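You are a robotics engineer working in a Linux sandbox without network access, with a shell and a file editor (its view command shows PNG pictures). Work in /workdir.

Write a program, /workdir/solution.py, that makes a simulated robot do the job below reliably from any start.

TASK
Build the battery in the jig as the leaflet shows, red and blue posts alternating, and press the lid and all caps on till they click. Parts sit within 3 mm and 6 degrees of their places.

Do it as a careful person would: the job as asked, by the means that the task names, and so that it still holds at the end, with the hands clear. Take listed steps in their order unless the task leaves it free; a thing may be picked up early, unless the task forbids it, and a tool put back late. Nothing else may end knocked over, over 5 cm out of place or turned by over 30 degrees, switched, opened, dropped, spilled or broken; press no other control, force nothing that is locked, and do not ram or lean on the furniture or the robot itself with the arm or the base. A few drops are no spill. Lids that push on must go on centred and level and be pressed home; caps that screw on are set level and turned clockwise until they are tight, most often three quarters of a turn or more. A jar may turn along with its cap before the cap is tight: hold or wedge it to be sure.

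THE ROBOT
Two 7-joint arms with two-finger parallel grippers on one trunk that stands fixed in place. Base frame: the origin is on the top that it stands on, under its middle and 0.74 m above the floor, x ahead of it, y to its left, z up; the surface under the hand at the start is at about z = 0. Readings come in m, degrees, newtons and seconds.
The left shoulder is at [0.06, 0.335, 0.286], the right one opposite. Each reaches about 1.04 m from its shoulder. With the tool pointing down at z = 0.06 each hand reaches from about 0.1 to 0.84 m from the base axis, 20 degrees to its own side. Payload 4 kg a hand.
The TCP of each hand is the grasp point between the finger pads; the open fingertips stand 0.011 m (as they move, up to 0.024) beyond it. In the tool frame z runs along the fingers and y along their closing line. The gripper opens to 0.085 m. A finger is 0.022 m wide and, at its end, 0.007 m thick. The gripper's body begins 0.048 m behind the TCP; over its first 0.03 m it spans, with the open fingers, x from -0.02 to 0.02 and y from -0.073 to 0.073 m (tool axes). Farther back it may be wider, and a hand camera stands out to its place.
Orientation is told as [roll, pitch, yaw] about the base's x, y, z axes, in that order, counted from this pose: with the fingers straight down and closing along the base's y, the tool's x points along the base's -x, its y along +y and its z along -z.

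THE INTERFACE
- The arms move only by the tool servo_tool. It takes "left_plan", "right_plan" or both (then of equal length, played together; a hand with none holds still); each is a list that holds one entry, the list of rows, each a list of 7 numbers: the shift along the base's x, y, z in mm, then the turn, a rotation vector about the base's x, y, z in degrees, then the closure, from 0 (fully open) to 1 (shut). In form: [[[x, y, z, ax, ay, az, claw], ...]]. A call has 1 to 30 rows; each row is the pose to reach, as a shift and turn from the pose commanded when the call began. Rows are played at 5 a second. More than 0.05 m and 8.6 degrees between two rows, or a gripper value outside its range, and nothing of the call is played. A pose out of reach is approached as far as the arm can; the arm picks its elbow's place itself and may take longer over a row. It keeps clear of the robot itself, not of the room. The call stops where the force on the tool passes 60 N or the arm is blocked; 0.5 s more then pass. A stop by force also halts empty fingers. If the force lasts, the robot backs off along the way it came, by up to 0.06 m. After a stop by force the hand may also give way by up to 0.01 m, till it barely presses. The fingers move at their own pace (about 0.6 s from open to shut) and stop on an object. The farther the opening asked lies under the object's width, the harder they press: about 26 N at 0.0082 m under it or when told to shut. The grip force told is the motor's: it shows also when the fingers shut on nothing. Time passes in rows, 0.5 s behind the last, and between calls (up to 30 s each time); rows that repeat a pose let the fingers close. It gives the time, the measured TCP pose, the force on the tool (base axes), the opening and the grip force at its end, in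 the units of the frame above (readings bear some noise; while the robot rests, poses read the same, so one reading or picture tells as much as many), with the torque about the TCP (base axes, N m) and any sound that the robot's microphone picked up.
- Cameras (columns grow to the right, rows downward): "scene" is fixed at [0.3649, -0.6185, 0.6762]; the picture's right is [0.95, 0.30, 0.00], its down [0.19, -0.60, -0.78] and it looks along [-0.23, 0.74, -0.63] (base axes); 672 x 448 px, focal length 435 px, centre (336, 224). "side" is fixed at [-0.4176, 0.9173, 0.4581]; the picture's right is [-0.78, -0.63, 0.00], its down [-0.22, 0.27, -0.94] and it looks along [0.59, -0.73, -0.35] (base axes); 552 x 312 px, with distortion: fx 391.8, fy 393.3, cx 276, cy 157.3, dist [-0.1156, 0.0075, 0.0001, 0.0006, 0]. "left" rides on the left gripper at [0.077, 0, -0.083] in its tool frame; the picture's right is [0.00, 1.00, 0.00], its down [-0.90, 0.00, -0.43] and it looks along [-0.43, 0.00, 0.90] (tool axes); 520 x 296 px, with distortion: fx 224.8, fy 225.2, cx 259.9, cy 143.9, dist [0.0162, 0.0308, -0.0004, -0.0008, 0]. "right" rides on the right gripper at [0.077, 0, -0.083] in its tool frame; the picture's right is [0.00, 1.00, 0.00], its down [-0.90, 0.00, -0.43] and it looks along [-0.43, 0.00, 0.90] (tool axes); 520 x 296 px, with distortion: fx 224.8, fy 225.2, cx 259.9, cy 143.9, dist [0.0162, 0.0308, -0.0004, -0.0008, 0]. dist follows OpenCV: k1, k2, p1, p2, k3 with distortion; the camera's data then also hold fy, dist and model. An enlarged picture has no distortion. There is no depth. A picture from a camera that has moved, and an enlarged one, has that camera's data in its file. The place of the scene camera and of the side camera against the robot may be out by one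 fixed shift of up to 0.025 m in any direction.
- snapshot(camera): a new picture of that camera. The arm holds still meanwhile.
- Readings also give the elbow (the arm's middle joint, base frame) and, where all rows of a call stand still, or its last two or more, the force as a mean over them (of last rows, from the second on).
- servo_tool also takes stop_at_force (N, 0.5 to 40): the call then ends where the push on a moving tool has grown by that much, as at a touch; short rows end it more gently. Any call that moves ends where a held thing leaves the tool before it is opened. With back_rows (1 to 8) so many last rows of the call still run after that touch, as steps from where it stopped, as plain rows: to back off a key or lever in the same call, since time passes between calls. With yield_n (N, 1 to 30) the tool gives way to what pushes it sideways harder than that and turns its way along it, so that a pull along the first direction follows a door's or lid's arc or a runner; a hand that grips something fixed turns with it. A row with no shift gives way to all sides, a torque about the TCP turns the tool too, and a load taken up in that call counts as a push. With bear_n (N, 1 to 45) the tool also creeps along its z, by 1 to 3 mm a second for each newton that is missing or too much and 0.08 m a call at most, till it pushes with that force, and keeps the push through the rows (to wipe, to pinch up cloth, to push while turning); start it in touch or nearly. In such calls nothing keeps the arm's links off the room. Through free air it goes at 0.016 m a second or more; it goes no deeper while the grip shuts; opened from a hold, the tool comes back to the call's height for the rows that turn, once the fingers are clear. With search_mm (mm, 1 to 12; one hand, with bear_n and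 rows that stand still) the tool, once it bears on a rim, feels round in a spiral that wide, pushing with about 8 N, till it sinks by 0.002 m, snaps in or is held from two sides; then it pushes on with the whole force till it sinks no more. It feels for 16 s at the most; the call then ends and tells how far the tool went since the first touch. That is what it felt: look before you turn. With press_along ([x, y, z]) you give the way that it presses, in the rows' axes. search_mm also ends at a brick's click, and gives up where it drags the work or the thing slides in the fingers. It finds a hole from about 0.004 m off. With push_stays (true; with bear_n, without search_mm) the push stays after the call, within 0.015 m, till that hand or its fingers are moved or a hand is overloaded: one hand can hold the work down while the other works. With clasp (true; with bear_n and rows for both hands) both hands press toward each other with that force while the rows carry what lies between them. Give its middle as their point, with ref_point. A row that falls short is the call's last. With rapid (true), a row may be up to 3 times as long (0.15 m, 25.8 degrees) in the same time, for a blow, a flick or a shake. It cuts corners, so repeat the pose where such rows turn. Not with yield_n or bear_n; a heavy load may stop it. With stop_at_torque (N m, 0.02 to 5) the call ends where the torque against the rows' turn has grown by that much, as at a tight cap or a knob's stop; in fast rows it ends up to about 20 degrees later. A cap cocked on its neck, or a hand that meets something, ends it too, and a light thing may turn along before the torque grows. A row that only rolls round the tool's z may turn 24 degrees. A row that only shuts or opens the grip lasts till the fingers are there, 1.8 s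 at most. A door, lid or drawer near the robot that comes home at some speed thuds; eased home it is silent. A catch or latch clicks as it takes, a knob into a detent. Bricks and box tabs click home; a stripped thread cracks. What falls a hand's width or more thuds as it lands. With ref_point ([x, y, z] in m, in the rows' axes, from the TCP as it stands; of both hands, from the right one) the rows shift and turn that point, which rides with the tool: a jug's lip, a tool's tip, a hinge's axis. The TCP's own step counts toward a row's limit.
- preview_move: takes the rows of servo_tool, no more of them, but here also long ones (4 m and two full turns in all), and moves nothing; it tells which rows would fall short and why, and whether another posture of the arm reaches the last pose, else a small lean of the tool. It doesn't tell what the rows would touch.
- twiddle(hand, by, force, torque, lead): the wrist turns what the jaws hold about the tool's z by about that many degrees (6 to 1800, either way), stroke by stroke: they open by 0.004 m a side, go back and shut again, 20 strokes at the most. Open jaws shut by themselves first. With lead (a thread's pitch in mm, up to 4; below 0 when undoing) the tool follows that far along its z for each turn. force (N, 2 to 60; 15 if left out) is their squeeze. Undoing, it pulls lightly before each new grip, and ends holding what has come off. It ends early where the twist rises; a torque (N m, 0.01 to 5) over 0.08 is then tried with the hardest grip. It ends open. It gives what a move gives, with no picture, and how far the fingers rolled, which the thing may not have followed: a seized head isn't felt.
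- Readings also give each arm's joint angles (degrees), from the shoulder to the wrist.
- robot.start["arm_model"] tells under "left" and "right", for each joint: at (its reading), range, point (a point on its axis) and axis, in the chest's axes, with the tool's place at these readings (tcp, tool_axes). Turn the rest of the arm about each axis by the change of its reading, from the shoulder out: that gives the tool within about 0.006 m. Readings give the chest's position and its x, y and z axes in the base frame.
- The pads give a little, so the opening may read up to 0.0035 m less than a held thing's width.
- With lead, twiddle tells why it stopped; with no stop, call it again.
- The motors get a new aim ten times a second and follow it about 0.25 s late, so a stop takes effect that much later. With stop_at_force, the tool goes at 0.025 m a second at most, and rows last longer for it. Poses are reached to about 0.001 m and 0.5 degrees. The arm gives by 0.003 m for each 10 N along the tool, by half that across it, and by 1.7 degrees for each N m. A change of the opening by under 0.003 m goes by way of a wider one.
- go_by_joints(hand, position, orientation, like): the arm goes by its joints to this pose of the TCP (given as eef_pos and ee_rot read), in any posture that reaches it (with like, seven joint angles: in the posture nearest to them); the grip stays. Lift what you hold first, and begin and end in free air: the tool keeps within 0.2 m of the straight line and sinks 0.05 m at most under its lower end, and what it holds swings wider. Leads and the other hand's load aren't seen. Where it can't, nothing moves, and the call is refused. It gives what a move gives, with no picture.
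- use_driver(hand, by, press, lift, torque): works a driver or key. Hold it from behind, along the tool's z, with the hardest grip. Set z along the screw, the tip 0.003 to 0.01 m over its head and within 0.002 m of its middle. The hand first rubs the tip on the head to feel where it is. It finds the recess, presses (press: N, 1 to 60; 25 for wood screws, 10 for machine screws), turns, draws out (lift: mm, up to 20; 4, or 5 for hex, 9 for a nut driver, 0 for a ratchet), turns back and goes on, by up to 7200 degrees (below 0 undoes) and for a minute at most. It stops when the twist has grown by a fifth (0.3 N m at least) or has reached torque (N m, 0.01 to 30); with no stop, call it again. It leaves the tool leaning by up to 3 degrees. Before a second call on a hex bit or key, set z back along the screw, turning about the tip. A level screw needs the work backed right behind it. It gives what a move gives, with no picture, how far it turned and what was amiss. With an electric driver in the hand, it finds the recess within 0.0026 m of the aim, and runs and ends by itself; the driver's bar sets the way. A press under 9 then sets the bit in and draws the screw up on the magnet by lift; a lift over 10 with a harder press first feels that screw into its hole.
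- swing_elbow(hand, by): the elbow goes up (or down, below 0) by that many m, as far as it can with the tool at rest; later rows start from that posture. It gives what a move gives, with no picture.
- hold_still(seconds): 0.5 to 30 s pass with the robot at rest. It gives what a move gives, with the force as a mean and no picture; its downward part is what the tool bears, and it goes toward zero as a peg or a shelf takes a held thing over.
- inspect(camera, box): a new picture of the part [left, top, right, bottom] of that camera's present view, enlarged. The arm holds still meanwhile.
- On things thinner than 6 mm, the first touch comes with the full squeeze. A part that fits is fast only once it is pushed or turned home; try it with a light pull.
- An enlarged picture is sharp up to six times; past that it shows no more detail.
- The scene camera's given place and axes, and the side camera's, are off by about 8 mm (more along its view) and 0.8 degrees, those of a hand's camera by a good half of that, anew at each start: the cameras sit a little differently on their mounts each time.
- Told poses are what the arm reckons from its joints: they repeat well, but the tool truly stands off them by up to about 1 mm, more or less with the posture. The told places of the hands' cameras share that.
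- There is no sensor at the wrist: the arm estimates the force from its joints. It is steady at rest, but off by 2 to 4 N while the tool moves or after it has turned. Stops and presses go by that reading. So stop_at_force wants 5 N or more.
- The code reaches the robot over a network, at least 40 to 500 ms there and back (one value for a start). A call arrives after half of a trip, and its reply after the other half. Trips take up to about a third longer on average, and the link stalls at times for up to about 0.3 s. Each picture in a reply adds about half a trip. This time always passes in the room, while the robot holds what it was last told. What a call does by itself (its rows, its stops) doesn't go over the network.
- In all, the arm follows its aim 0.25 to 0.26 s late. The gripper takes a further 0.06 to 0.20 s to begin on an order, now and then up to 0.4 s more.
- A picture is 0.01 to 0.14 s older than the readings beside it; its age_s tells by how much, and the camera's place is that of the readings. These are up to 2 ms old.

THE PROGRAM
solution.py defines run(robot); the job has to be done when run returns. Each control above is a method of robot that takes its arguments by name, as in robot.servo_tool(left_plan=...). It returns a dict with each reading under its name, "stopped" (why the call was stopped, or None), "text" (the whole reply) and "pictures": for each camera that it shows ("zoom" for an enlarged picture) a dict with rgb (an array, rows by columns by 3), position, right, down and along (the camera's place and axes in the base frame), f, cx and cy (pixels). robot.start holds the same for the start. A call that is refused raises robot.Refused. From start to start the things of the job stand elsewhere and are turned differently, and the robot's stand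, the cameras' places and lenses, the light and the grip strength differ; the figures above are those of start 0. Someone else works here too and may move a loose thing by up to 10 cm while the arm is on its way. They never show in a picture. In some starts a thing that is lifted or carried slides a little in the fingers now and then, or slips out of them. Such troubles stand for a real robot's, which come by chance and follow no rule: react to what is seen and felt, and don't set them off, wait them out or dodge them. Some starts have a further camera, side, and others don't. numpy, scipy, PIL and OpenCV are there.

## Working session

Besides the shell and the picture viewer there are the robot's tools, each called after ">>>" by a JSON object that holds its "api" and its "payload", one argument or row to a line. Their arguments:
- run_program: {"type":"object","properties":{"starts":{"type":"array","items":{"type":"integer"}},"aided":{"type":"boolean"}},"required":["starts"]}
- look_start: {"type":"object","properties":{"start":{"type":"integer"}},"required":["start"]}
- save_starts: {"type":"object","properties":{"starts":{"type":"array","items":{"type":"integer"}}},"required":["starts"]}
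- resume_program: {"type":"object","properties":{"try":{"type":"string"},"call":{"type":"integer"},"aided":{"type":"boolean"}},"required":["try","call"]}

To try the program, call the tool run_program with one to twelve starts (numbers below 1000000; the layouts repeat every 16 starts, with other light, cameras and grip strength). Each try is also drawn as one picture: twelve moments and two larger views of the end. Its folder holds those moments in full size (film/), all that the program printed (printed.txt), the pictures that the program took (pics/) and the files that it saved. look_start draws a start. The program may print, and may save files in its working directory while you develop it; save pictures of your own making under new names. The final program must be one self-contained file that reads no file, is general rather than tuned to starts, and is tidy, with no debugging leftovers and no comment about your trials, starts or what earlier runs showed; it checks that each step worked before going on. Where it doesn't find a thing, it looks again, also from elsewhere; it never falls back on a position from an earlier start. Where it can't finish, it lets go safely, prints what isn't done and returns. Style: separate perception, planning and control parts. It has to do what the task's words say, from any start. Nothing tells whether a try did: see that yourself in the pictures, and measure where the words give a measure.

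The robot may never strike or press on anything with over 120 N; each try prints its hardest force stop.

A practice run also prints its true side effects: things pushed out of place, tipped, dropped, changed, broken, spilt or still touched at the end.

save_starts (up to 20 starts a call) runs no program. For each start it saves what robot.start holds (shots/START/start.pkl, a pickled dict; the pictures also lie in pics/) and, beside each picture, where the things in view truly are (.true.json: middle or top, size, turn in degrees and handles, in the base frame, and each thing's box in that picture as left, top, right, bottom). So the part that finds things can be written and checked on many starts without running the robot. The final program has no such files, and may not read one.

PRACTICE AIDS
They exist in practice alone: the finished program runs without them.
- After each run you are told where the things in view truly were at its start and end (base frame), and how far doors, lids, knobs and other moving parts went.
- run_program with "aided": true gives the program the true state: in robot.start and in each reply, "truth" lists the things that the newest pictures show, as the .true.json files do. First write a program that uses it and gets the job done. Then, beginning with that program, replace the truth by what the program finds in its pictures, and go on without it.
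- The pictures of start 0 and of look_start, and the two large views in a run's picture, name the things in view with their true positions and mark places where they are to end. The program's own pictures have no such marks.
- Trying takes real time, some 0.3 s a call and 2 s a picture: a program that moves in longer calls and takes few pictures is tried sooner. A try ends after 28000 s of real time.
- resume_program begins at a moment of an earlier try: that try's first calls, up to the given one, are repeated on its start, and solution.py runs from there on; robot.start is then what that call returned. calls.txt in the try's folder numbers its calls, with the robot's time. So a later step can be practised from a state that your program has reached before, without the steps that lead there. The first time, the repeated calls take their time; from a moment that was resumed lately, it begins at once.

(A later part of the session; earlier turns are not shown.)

```bash
cd /workdir && wc -l src/*.py dev/*.py && cat src/a_geometry.py src/b_models.py
```

```text
   279 src/a_geometry.py
   281 src/b_models.py
   455 src/c_perception.py
   312 src/d_planning.py
   212 src/e_control.py
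   320 src/f_job.py
    19 dev/chk.py
   101 dev/fit0.py
    16 dev/k0.py
    12 dev/m1.py
    28 dev/m2.py
    48 dev/m3.py
    25 dev/m4.py
    19 dev/m5.py
     7 dev/m6.py
    90 dev/off.py
    56 dev/probe.py
    29 dev/selfc.py
    15 dev/sheet.py
     4 dev/sub.py
    27 dev/t1.py
     9 dev/t2.py
    34 dev/t3.py
    13 dev/t4.py
    39 dev/t5.py
    15 dev/t6.py
    22 dev/t7.py
   109 dev/wrap.py
    90 dev/xlib.py
  2686 total
"""Builds the battery of the leaflet: plate groups, cell links, lid, vent caps and terminal caps.

The file has six parts: geometry, the models of the things, perception, planning, control and the job.
Lengths are in metres, angles in degrees, and poses are 4 x 4 matrices in the base frame.
"""
import contextlib
import copy
import functools
import itertools
from dataclasses import dataclass, field

import cv2
import numpy as np
from scipy.fft import fft2, ifft2
from scipy.linalg import block_diag
from scipy.sparse.csgraph import dijkstra
from scipy.spatial import ConvexHull
from scipy.spatial.transform import Rotation

# ======================================================================================================
# Geometry
# ======================================================================================================

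MM = 1e-3
UP = np.array([0.0, 0.0, 1.0])
NOTHING = np.zeros((0, 5, 4))
CORNERS = np.array(list(itertools.product((-1.0, 1.0), repeat=3)))


def norm(v):
    return np.linalg.norm(v, axis=-1)


def unit(v):
    v = np.asarray(v, float)
    return v / np.maximum(norm(v), 1e-12)[..., None]


def wrap(degrees):
    return (degrees + 180.0) % 360.0 - 180.0


def frame(position=(0, 0, 0), rotation=None):
    position = np.asarray(position, float)
    rotation = np.eye(3) if rotation is None else np.asarray(rotation, float)
    pose = np.zeros(np.broadcast_shapes(position.shape[:-1], rotation.shape[:-2]) + (4, 4))
    pose[..., :3, :3], pose[..., :3, 3], pose[..., 3, 3] = rotation, position, 1.0
    return pose


def shift(x=0.0, y=0.0, z=0.0):
    return frame(np.stack(np.broadcast_arrays(x, y, z), -1))


def turn(axis, degrees):
    """The pose, or poses, turned about 'x', 'y' or 'z'."""
    angle = np.radians(np.asarray(degrees, float))
    i, j = {'x': (1, 2), 'y': (2, 0), 'z': (0, 1)}[axis]
    pose = np.tile(np.eye(4), angle.shape + (1, 1))
    pose[..., i, i] = pose[..., j, j] = np.cos(angle)
    pose[..., j, i] = np.sin(angle)
    pose[..., i, j] = -pose[..., j, i]
    return pose


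def inverse(pose):
    back = np.swapaxes(pose[..., :3, :3], -1, -2)
    return frame(-(back @ pose[..., :3, 3:])[..., 0], back)


def apply(pose, points):
    return np.asarray(points, float) @ pose[:3, :3].T + pose[:3, 3]


def motion(step):
    """The pose for a shift and a rotation vector in radians."""
    return frame(step[:3], cv2.Rodrigues(np.array(step[3:6], float))[0])


def step_of(pose):
    return np.r_[pose[:3, 3], Rotation.from_matrix(pose[:3, :3]).as_rotvec()]


def moved(pose, by):
    return frame(by) @ pose


def angle_between(a, b):
    return np.degrees(np.arccos(np.clip((unit(a) * unit(b)).sum(-1), -1, 1)))


def turn_between(a, b):
    trace = (a[..., :3, :3] * b[..., :3, :3]).sum((-1, -2))
    return np.degrees(np.arccos(np.clip((trace - 1) / 2, -1, 1)))


def distance(a, b):
    return norm(a[..., :3, 3] - b[..., :3, 3])


def heading(pose):
    return np.degrees(np.arctan2(pose[1, 0], pose[0, 0]))


def level(position, yaw):
    return moved(turn('z', yaw), position)


def pointing(z, towards_x):
    """Rotations whose z is given and whose x is nearest to the other vector."""
    z = unit(z)
    y = unit(np.cross(z, towards_x))
    return np.stack(np.broadcast_arrays(np.cross(y, z), y, z), -1)


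def between(a, b, shares):
    """Poses on the straight way from a to b."""
    shares = np.asarray(shares, float)[:, None]
    whole = Rotation.from_matrix(b[:3, :3] @ a[:3, :3].T).as_rotvec()
    return frame(a[:3, 3] + shares * (b[:3, 3] - a[:3, 3]),
                 Rotation.from_rotvec(shares * whole).as_matrix() @ a[:3, :3])


def box(x, y, z, skin=0.0):
    """A box with a rounded skin, from its extents in mm: its pose, then a row of half sizes and the skin."""
    ends = np.stack(np.broadcast_arrays(*x, *y, *z, -skin, skin), -1) * MM
    low, high = ends[..., 0::2], ends[..., 1::2]
    return np.concatenate([frame((low + high)[..., :3] / 2), np.abs(high - low)[..., None, :] / 2], -2)


def rod(a, b, radius):
    """The box that is a round rod from a to b."""
    way = np.asarray(b, float) - a
    sizes = np.stack(np.broadcast_arrays(0.0, 0.0, norm(way) / 2, radius), -1)
    pose = frame(a + way / 2, pointing(way, np.eye(3)[np.abs(way).argmin(-1)]))
    return np.concatenate([pose, sizes[..., None, :]], -2)


def together(*boxes):
    return np.stack(np.broadcast_arrays(*boxes), -3)


def placed(pose, boxes):
    poses = pose[..., None, :, :] @ boxes[..., :4, :]
    return np.concatenate([poses, np.broadcast_to(boxes[..., 4:, :], poses.shape[:-2] + (1, 4))], -2)


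def bounds(boxes):
    reach = (np.abs(boxes[..., :3, :3]) * boxes[..., 4:, :3]).sum(-1) + boxes[..., 4, 3:]
    return boxes[..., :3, 3] - reach, boxes[..., :3, 3] + reach


def box_gaps(a, b):
    """The distances between pairs of boxes, by separating axes; below zero they overlap."""
    relative = inverse(b[:, :4]) @ a[:, :4]
    axes, middle = relative[:, :3, :3], relative[:, None, :3, 3]
    rows, half_a, half_b = np.swapaxes(axes, 1, 2), a[:, 4:, :3], b[:, 4:, :3]
    on_a = middle
    for _ in range(4):
        on_b = np.clip(on_a, -half_b, half_b)
        on_a = middle + np.clip((on_b - middle) @ axes, -half_a, half_a) @ rows
    crossed = [rows @ np.cross(np.eye(3), axis) for axis in np.eye(3)]
    tried = np.concatenate([np.broadcast_to(np.eye(3), rows.shape), rows, *crossed, on_a - on_b], 1) + 1e-9
    apart = np.abs(np.einsum('pkj,pj->pk', tried, middle[:, 0]))
    apart -= np.einsum('pkj,pj->pk', np.abs(tried), half_b[:, 0])
    apart -= np.einsum('pkj,pj->pk', np.abs(tried @ axes), half_a[:, 0])
    return (apart / np.sqrt(np.einsum('pkj,pkj->pk', tried, tried))).max(1) - a[:, 4, 3] - b[:, 4, 3]


def gaps(movers, still, far):
    """For each set of moving boxes the least distance to the still ones, counted up to far."""
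    least = np.full(len(movers), far)
    if len(movers) and len(still):
        (low, high), (still_low, still_high) = bounds(movers), bounds(still)
        near = True
        for axis in range(3):
            near &= low[..., axis, None] - far < still_high[:, axis]
            near &= high[..., axis, None] + far > still_low[:, axis]
        pairs = np.argwhere(near)
        for first in range(0, len(pairs), 4000):
            n, k, m = pairs[first:first + 4000].T
            np.minimum.at(least, n, box_gaps(movers[n, k], still[m]))
    return least


def blocked(points, eyes, boxes, grow=0.0):
    """For each box and each point, whether the box lies between the point and its eye."""
    way = eyes - np.atleast_2d(points)
    start = (points + 2 * MM * unit(way) - boxes[:, None, :3, 3]) @ boxes[:, :3, :3]
    way = way @ boxes[:, :3, :3] + 1e-12
    half = boxes[:, 4:, :3] + boxes[:, 4:, 3:] + grow
    a, b = (-half - start) / way, (half - start) / way
    enter, leave = np.minimum(a, b).max(-1), np.maximum(a, b).min(-1)
    return (enter < leave) & (leave > 0) & (enter < 1)


class Solid:
    """A convex piece of a thing, with sample points along its edges."""

    def __init__(self, vertices, tint=None, spacing=1.5 * MM, creases=True):
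        hull = ConvexHull(vertices)
        self.vertices, self.tint = np.asarray(vertices)[hull.vertices], tint
        self.planes = np.unique(hull.equations.round(7), axis=0)
        rows = []
        for face, neighbours in enumerate(hull.neighbors):
            for k, other in enumerate(neighbours):
                first, second = hull.equations[face, :3], hull.equations[other, :3]
                if other < face or first @ second > 0.99999 or spacing is None:
                    continue
                a, b = hull.points[np.delete(hull.simplices[face], k)]
                count = max(1, round(norm(b - a) / spacing))
                sharp = creases and first @ second < 0.75
                rows += [np.r_[a + (b - a) * (i + 0.5) / count, unit(b - a), first, second, sharp]
                         for i in range(count)]
        self.samples = np.array(rows).reshape(-1, 13)

    def crossing(self, points, eye):
        """Where the lines from the points (at 0) to the eye (at 1) enter and leave the solid."""
        normals = self.planes[:, :3].T
        room = -self.planes[:, 3] - points @ normals
        rate = (eye - points) @ normals
        at = room / np.where(np.abs(rate) < 1e-12, 1e-12, rate)
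        return np.where(rate <= -1e-12, at, -np.inf).max(1), np.where(rate > -1e-12, at, np.inf).min(1)


def block(x, y, z, bevel=0.0, pose=np.eye(4), **looks):
    """A cuboid from its extents in mm."""
    corners = np.array(list(itertools.product(sorted(x), sorted(y), sorted(z))))
    cut = np.vstack([corners - bevel * CORNERS * (1 - axis) for axis in np.eye(3)])
    return Solid(apply(pose, np.unique(cut, axis=0) * MM), **looks)


def lathe(profile, x=0.0, y=0.0, sides=32, **looks):
    """A turned piece from its (radius, height) pairs in mm."""
    angles = np.arange(sides) * 2 * np.pi / sides
    swell = 2 / (1 + np.cos(np.pi / sides))
    return Solid(np.array([(x + swell * r * np.cos(a), y + swell * r * np.sin(a), z)
                           for r, z in profile for a in angles]) * MM, **looks)


def rim(x, y, z, radius, facing=1.0, count=24):
    """Edge samples round the mouth of a hole (mm) in a level face."""
    angles = np.arange(count) * 2 * np.pi / count
    c, s, zero = np.cos(angles), np.sin(angles), np.zeros(count)
    normal = np.c_[zero, zero, zero + facing]
    return np.c_[np.c_[x + radius * c, y + radius * s, z + zero] * MM, -s, c, zero, normal, normal, zero + 1]


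class Shape:
    """How a thing looks: convex solids and the rims of its holes."""

    def __init__(self, solids, rims=()):
        self.solids = solids
        pieces = [solid.samples for solid in solids] + list(rims)
        self.samples = np.vstack(pieces)
        self.owner = np.repeat(np.arange(len(pieces)), [len(piece) for piece in pieces])
        self.tints = np.array([solid.tint or '' for solid in solids] + [''] * len(rims))
        self.vertices = np.vstack([solid.vertices for solid in solids])
        self.middle = (self.vertices.min(0) + self.vertices.max(0)) / 2
        self.radius = norm(self.vertices - self.middle).max()

    def edges(self, eye):
        """Edge points seen from the eye, their outward directions, and the colour that ends at each."""
        s = self.samples
        sight = unit(eye - s[:, :3])
        first, second = (s[:, 6:9] * sight).sum(1), (s[:, 9:12] * sight).sum(1)
        outline = first * second < 0
        shown = outline | ((np.minimum(first, second) > 0.12) & (s[:, 12] > 0))
        s, sight, owner, outline = s[shown], sight[shown], self.owner[shown], outline[shown]
        outward = unit(np.cross(s[:, 3:6], sight))
        outward *= np.where((outward * (s[:, 6:9] + s[:, 9:12])).sum(1) < 0, -1, 1)[:, None]
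        tints, seen = np.where(outline, self.tints[owner], ''), np.ones(len(s), bool)
        beside = s[:, :3] + 0.1 * MM * outward + 0.5 * MM * sight
        for k, solid in enumerate(self.solids):
            enter, leave = solid.crossing(beside, eye)
            met = (enter < leave) & (owner != k)
            seen &= ~(met & (leave > 0))
            tints[met & (tints == solid.tint)] = ''
        return s[seen, :3], outward[seen], tints[seen]
# ======================================================================================================
# Models of the robot and of the things (sizes in mm)
# ======================================================================================================

OPEN = 0.085
COLUMN = together(rod(np.array([0, 0, -0.05]), [0, 0, 0.22], 0.05), rod(np.array([0, 0, 0.27]), [0, 0, 0.29], 0.06),
                  box((-80, 0), (-35, 35), (0, 75), 4))
MAST = together(rod(np.array([0, 0, -0.05]), [0, 0, 0.022], 0.051), box((-31, 31), (-31, 31), (0, 95), 5),
                box((-100, 77), (-28, 28), (96, 109), 4), rod(np.array([0, 0, 0.1]), [-0.2, 0, 0.7], 0.026))


def fingertip(width):
    """How far the fingertips stand beyond the TCP at this opening."""
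    return (np.sqrt(57.05 ** 2 - (width / MM / 2 - 5.1) ** 2) - 32.7) * MM


def hand_boxes(width, spare):
    """The hand in the tool's frame, with fingers anywhere from this width to that much more on each side."""
    tip, inner = fingertip(width) / MM, width / MM / 2
    outer = inner + spare / MM
    knuckle = outer + 31
    linkage = np.maximum(knuckle, 69)
    fingers = [piece for s in (-1, 1) for piece in (
        box((-11, 11), (s * inner, s * (outer + 7.5)), (tip - 38, tip), 0.6),
        box((-11, 11), (s * inner, s * (outer + 13.5)), (tip - 42, tip - 6.5), 0.8),
        box((-18, 18), (s * inner, s * knuckle), (-90, tip - 42), 2))]
    return together(
        *fingers,
        box((-20, 20), (-(knuckle + linkage) / 2, (knuckle + linkage) / 2), (-90, tip - 56), 2),
        box((-20, 20), (-linkage, linkage), (-102, tip - 74), 3),
        box((-55, -35), (-17, 17), (-124, -82), 3),
        box((36, 100), (-14, 14), (-122, -79), 4),
        box((36, 73), (-42, 42), (-160, -138), 8),
        rod(np.array([0, 0, -0.25]), [0, 0, -0.118], 0.04),
        rod(np.array([0, 0, -0.31]), [0, 0, -0.26], 0.048))


def pads(width):
    """How the fingers look to the hand's camera."""
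    tip, inner = fingertip(width) / MM, width / MM / 2
    side = [(10.8, tip - 37)] + [(6.6 + 4.2 * np.cos(a), tip - 4.2 + 4.2 * np.sin(a)) for a in np.arange(7) * np.pi / 12]
    pad = np.array([(s * x, inner + y, z) for x, z in side for s in (-1, 1) for y in (-0.1, 6.7)]) * MM
    return Shape([solid for s in (-1, 1) for solid in (
        Solid(pad * [1, s, 1], tint='black', creases=False, spacing=MM),
        block((-9, 9), (s * (inner + 2), s * (inner + 14)), (tip - 60, tip - 6), tint='black', spacing=None))])


OPEN_HAND = hand_boxes(OPEN, 0.0)
FINGERS = OPEN_HAND[:6]


@dataclass
class Pinch:
    """Where pads can hold a part: the frame's y is the closing line, the patch its half size in x and z (mm)."""

    pose: np.ndarray
    width: float
    patch: tuple
    cost: float = 0.0


@dataclass(eq=False)
class Kind:
    """A sort of thing.

    Marks are its coloured spots, spins its symmetries and rests its poses on the bench. It is free of its seat
    when lifted by the rise, and clicks home under the press (N), if it has one.
    """

    name: str
    shape: Shape
    boxes: np.ndarray = None
    count: int = 1
    marks: dict = field(default_factory=dict)
    pinches: list = field(default_factory=list)
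    spins: np.ndarray = field(default_factory=lambda: turn('z', [0]))
    rests: list = field(default_factory=list)
    rise: float = 0.0
    press: float = 0.0

    def __post_init__(self):
        if self.boxes is None:
            self.boxes = together(*[box(*np.c_[solid.vertices.min(0), solid.vertices.max(0)] / MM)
                                    for solid in self.shape.solids])
        self.rests = [moved(rest, -apply(rest, self.shape.vertices)[:, 2].min() * UP) for rest in self.rests]

    @property
    def round(self):
        return len(self.spins) > 4


# In the case's frame the label faces -x and cell 1, at the red mark, lies towards +y.
CELL_Y = (2.5 - np.arange(6)) * 24.6
POST_X = 22.25
RACK_FLOOR, CELL_FLOOR = 6.0, 12.0
COLLAR_TOP = 73.0
LINK_SEAT, LID_SEAT = CELL_FLOOR + COLLAR_TOP + 5, 78.0
VENT_X, STRIP_TOP = 6.0, 38.8
TERMINAL_X, TERMINAL_SEAT = -30.0, 28.8
TERMINAL_Y = {'red': 61.5, 'blue': -61.5}
COARSE, FINE = {'spacing': 3 * MM}, {'spacing': 1.2 * MM}
ALL_ROUND = turn('z', np.arange(0, 360, 15))
FLIPS = np.array([np.eye(4), turn('x', 180), turn('y', 180), turn('z', 180)])

JIG = together(box((-70.5, 70.5), (-102.5, 102.5), (0, 8)),
               *[box((s * 43.4, s * 56), (-60, 60), (0, 25.5)) for s in (-1, 1)],
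               *[box((-30, 30), (s * 75.1, s * 87.7), (0, 25.5)) for s in (-1, 1)])

CASE = Kind(
    'case', Shape([block((-43.4, 43.4), (-75.1, 75.1), (8, 82), tint='green', creases=False, **COARSE)]),
    together(*[box((s * 40.8, s * 43.4), (-75.1, 75.1), (8, 82)) for s in (-1, 1)],
             *[box((-43.4, 43.4), (s * 72.5, s * 75.1), (8, 82)) for s in (-1, 1)],
             *[box((-41, 41), (y + 11, y + 13.6), (8, 80)) for y in CELL_Y[1:]], *JIG),
    marks={'red': (-43.4, 60.5, 62), 'blue': (-43.4, -60.5, 62)})

RACK_SLOT = Kind('rack', Shape([block((-58.5, 58.5), (-30, 30), (0, RACK_FLOOR), **COARSE)]
                               + [block((-38, 38), (s * 10.5, s * 15.5), (6, 16), **COARSE) for s in (-1, 1)]))

LINK_TRAY = Kind('link tray', Shape([block((-124.3, 124.3), (-33.7, 33.7), (0, 6), **COARSE)] + [
    block((-111.7, 111.7), (s * 15.6, s * 21.6), (6, 13.8), **COARSE) for s in (-1, 1)]))

CAP_TRAY = Kind('cap tray', Shape(
    [block((-53, 53), (-97.6, 97.6), (0, 6), **COARSE), block((-40.1, 40.1), (-38.6, 85.9), (6, 17), **COARSE),
     block((-40, 40), (-86.5, -55.8), (6, 16.8), **COARSE)],
    [rim(x, y, 17, 6.3, count=12) for x in (-27.6, 27.6) for y in (-24.5, 23.7, 71.9)]))

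SLOPE = turn('y', -60)
LEAFLET = Kind(
    'leaflet',
    Shape([block((1, 310), (-210, 210), (-1, 0), pose=SLOPE, spacing=12 * MM),
           block((18, 86), (-157.5, -43.5), (0, 0.1), pose=SLOPE, tint='black', creases=False)]),
    np.concatenate([placed(SLOPE, together(box((0, 310), (-210, 210), (-6, 0), 3))),
                    placed(shift(0.19) @ turn('y', -100), together(box((0, 250), (-210, 210), (0, 30), 5)))]),
    marks={'red': (15, -55.5, 26), 'blue': (15, -145, 26)}, rests=[np.eye(4)])

GROUP = Kind(
    'plate group',
    Shape([block((-39, 39), (-9.85, 9.85), (0, 62.5), **COARSE)] + [
        solid for x, tint in ((-POST_X, 'red'), (POST_X, 'blue')) for solid in (
            block((x - 12.15, x + 12.15), (-10.1, 10.1), (63.7, 68.9), bevel=1, tint=tint),
            lathe([(6.55, 68.9), (6.55, COLLAR_TOP)], x, sides=20, tint=tint, creases=False),
            lathe([(4.05, COLLAR_TOP), (4.05, 84.7), (2.55, 87)], x, sides=20, creases=False))]),
    count=6, marks={'red': (-POST_X, 0, 69), 'blue': (POST_X, 0, 69)},
    pinches=[Pinch(level([0, 0, 79.5 * MM], 90), 52.6 * MM, (1, 5.2)),
             Pinch(shift(z=50 * MM), 20.2 * MM, (11, 12), 1), Pinch(level([0, 0, 40 * MM], 90), 78 * MM, (8, 12), 6)],
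    rests=[np.eye(4), turn('x', 90), turn('x', -90)], rise=0.076)

LINK = Kind(
    'cell link',
    Shape([block((-20.5, 20.5), (-7.75, 7.75), (-5, 5), tint='yellow', **FINE)],
          [rim(x, 0, 5 * side, 5.37, side) for x in (-12.3, 12.3) for side in (-1, 1)]),
    count=5, marks={'yellow': (0, 0, 0)},
    pinches=[*[Pinch(shift(x * MM), 15.5 * MM, (9, 5), abs(x) / 5) for x in (0, -11, 11)],
             Pinch(turn('x', 90), 10 * MM, (7, 7.5), 1), Pinch(turn('z', 90), 41 * MM, (7.5, 5), 3)],
    spins=FLIPS, rests=[np.eye(4), turn('x', 90)], rise=0.018)

LID = Kind(
    'lid',
    Shape([block((-47.1, 47.1), (-78.7, 78.7), (0, 26.4), **COARSE),
           block((VENT_X - 13.65, VENT_X + 13.65), (-74.3, 74.3), (26.4, STRIP_TOP), **COARSE)] + [
        solid for tint, y in TERMINAL_Y.items() for solid in (
            lathe([(11, 26.4), (11, TERMINAL_SEAT)], TERMINAL_X, y, tint=tint, creases=False),
            lathe([(5, TERMINAL_SEAT), (5, 37.1), (4, 40)], TERMINAL_X, y, sides=20, creases=False))],
        [rim(VENT_X, y, STRIP_TOP, 6.15) for y in CELL_Y]),
    marks={tint: (TERMINAL_X, y, TERMINAL_SEAT) for tint, y in TERMINAL_Y.items()},
    pinches=[Pinch(level(np.array([VENT_X, 0, 33]) * MM, 90), 27.6 * MM, (10, 5.8))],
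    rests=[np.eye(4)], rise=0.012, press=32)

VENT_CAP = Kind(
    'vent cap',
    Shape([lathe(profile, tint='yellow', creases=False, **FINE)
           for profile in ([(4, -11), (5.5, -8.5), (5.5, -1)], [(9, -1), (9, 9.7), (8, 11)])]),
    count=6, marks={'yellow': (0, 0, 2)}, pinches=[Pinch(shift(z=4.5 * MM), 18 * MM, (1.5, 5.2))],
    spins=ALL_ROUND, rests=[np.eye(4), turn('y', 90), turn('y', 180)], rise=0.014, press=22)

TERMINAL_CAP = {tint: Kind(
    f'{tint} terminal cap', Shape([lathe([(9.5, -8.5), (9.5, 4.1), (8, 8.5)], tint=tint, **FINE)]),
    marks={tint: (0, 0, 0)}, pinches=[Pinch(shift(z=-1.5 * MM), 19 * MM, (1.5, 5.5))],
    spins=ALL_ROUND, rests=[np.eye(4), turn('y', 90), turn('y', 180)], rise=0.015, press=22)
    for tint in TERMINAL_Y}

SMALL_PARTS = [LINK, VENT_CAP, *TERMINAL_CAP.values()]
PARTS = [GROUP, LID, *SMALL_PARTS]


@dataclass
class Seat:
    """Where a part belongs, in the frame of the thing that carries it."""

    name: str
    kind: Kind
    base: Kind
    pose: np.ndarray


def leaflet_steps():
    """The seats in the order in which the leaflet fills them."""
    def seat(where, kind, base, position, yaw=0):
        return Seat(f'{kind.name} {where}'.strip(), kind, base, level(np.multiply(position, MM), yaw))

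    odd_then_even = (0, 2, 4, 1, 3, 5)
    return [
        *[seat(f'in cell {k + 1}', GROUP, CASE, (0, CELL_Y[k], CELL_FLOOR), 180 * k) for k in odd_then_even],
        *[seat(f'{k + 1}-{k + 2}', LINK, CASE, (POST_X * (-1) ** k, CELL_Y[k:k + 2].mean(), LINK_SEAT), 90)
          for k in odd_then_even[:-1]],
        seat('', LID, CASE, (0, 0, LID_SEAT)),
        *[seat(f'of cell {k + 1}', VENT_CAP, LID, (VENT_X, y, STRIP_TOP + 1)) for k, y in enumerate(CELL_Y)],
        *[seat('', TERMINAL_CAP[tint], LID, (TERMINAL_X, y, TERMINAL_SEAT + 8.5)) for tint, y in TERMINAL_Y.items()]]


@dataclass(eq=False)
class Thing:
    """A thing where it is believed to be."""

    kind: Kind
    pose: np.ndarray
    clicked: bool = False
    fitted: bool = False

    @property
    def middle(self):
        return apply(self.pose, self.kind.shape.middle)

    def boxes(self):
        return placed(self.pose, self.kind.boxes)

    def offset(self, place):
        """How far it is from a place: sideways, upwards and in turn."""
        own = inverse(place) @ self.pose
        turned = angle_between(own[:3, 2], UP) if self.kind.round else turn_between(own, self.kind.spins).min()
        return norm(own[:2, 3]), own[2, 3], turned

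    def mark(self, tint):
        return apply(self.pose, np.multiply(self.kind.marks[tint], MM))


class Bench:
    """All that is known to be on the bench."""

    def __init__(self):
        self.things = []

    def add(self, kind, pose):
        self.things.append(Thing(kind, pose))
        return self.things[-1]

    def all(self, kind):
        return [thing for thing in self.things if thing.kind is kind]

    def loose(self, *kinds):
        return [thing for thing in self.things if thing.kind in kinds and not thing.fitted]

    def lacks(self, kind):
        return len(self.all(kind)) < kind.count

    def place_of(self, seat):
        return self.all(seat.base)[0].pose @ seat.pose

    def in_sight(self, *without):
        """The things, but for those named and those under the lid."""
        covered = (GROUP, LINK) if any(lid.fitted for lid in self.all(LID)) else ()
        return [thing for thing in self.things if thing not in without and thing.kind not in covered]

    def boxes(self, *without):
        return np.concatenate([MAST] + [thing.boxes() for thing in self.in_sight(*without)])

    def screens(self, thing):
        """The boxes that may hide a thing."""
        return np.concatenate([self.boxes(thing), placed(thing.pose, JIG) if thing.kind is CASE else NOTHING])

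    def fence(self):
        """Boxes over whatever else may stand away from the known things, and for the wall behind the leaflet."""
        if self.lacks(LEAFLET):
            return together(box((250, 900), (-1500, 1500), (0, 300)), box((-500, 900), (-1500, 1500), (0, 120)),
                            box((660, 900), (-1500, 1500), (0, 1500)))
        wall = bounds(self.all(LEAFLET)[0].boxes())[1][:, 0].max() / MM + 20
        x, y, _ = np.array([thing.middle for thing in self.things if thing.kind is not LEAFLET]).T / MM
        strips = np.arange(-1200, 1200, 100)
        begins = np.where(np.abs(y - strips[:, None] - 50) < 270, x + 220, -500).max(1)
        return np.concatenate([box((begins, 900), (strips, strips + 100), (0, 110)),
                               [box((wall, 1200), (-1500, 1500), (0, 1500))]])
```

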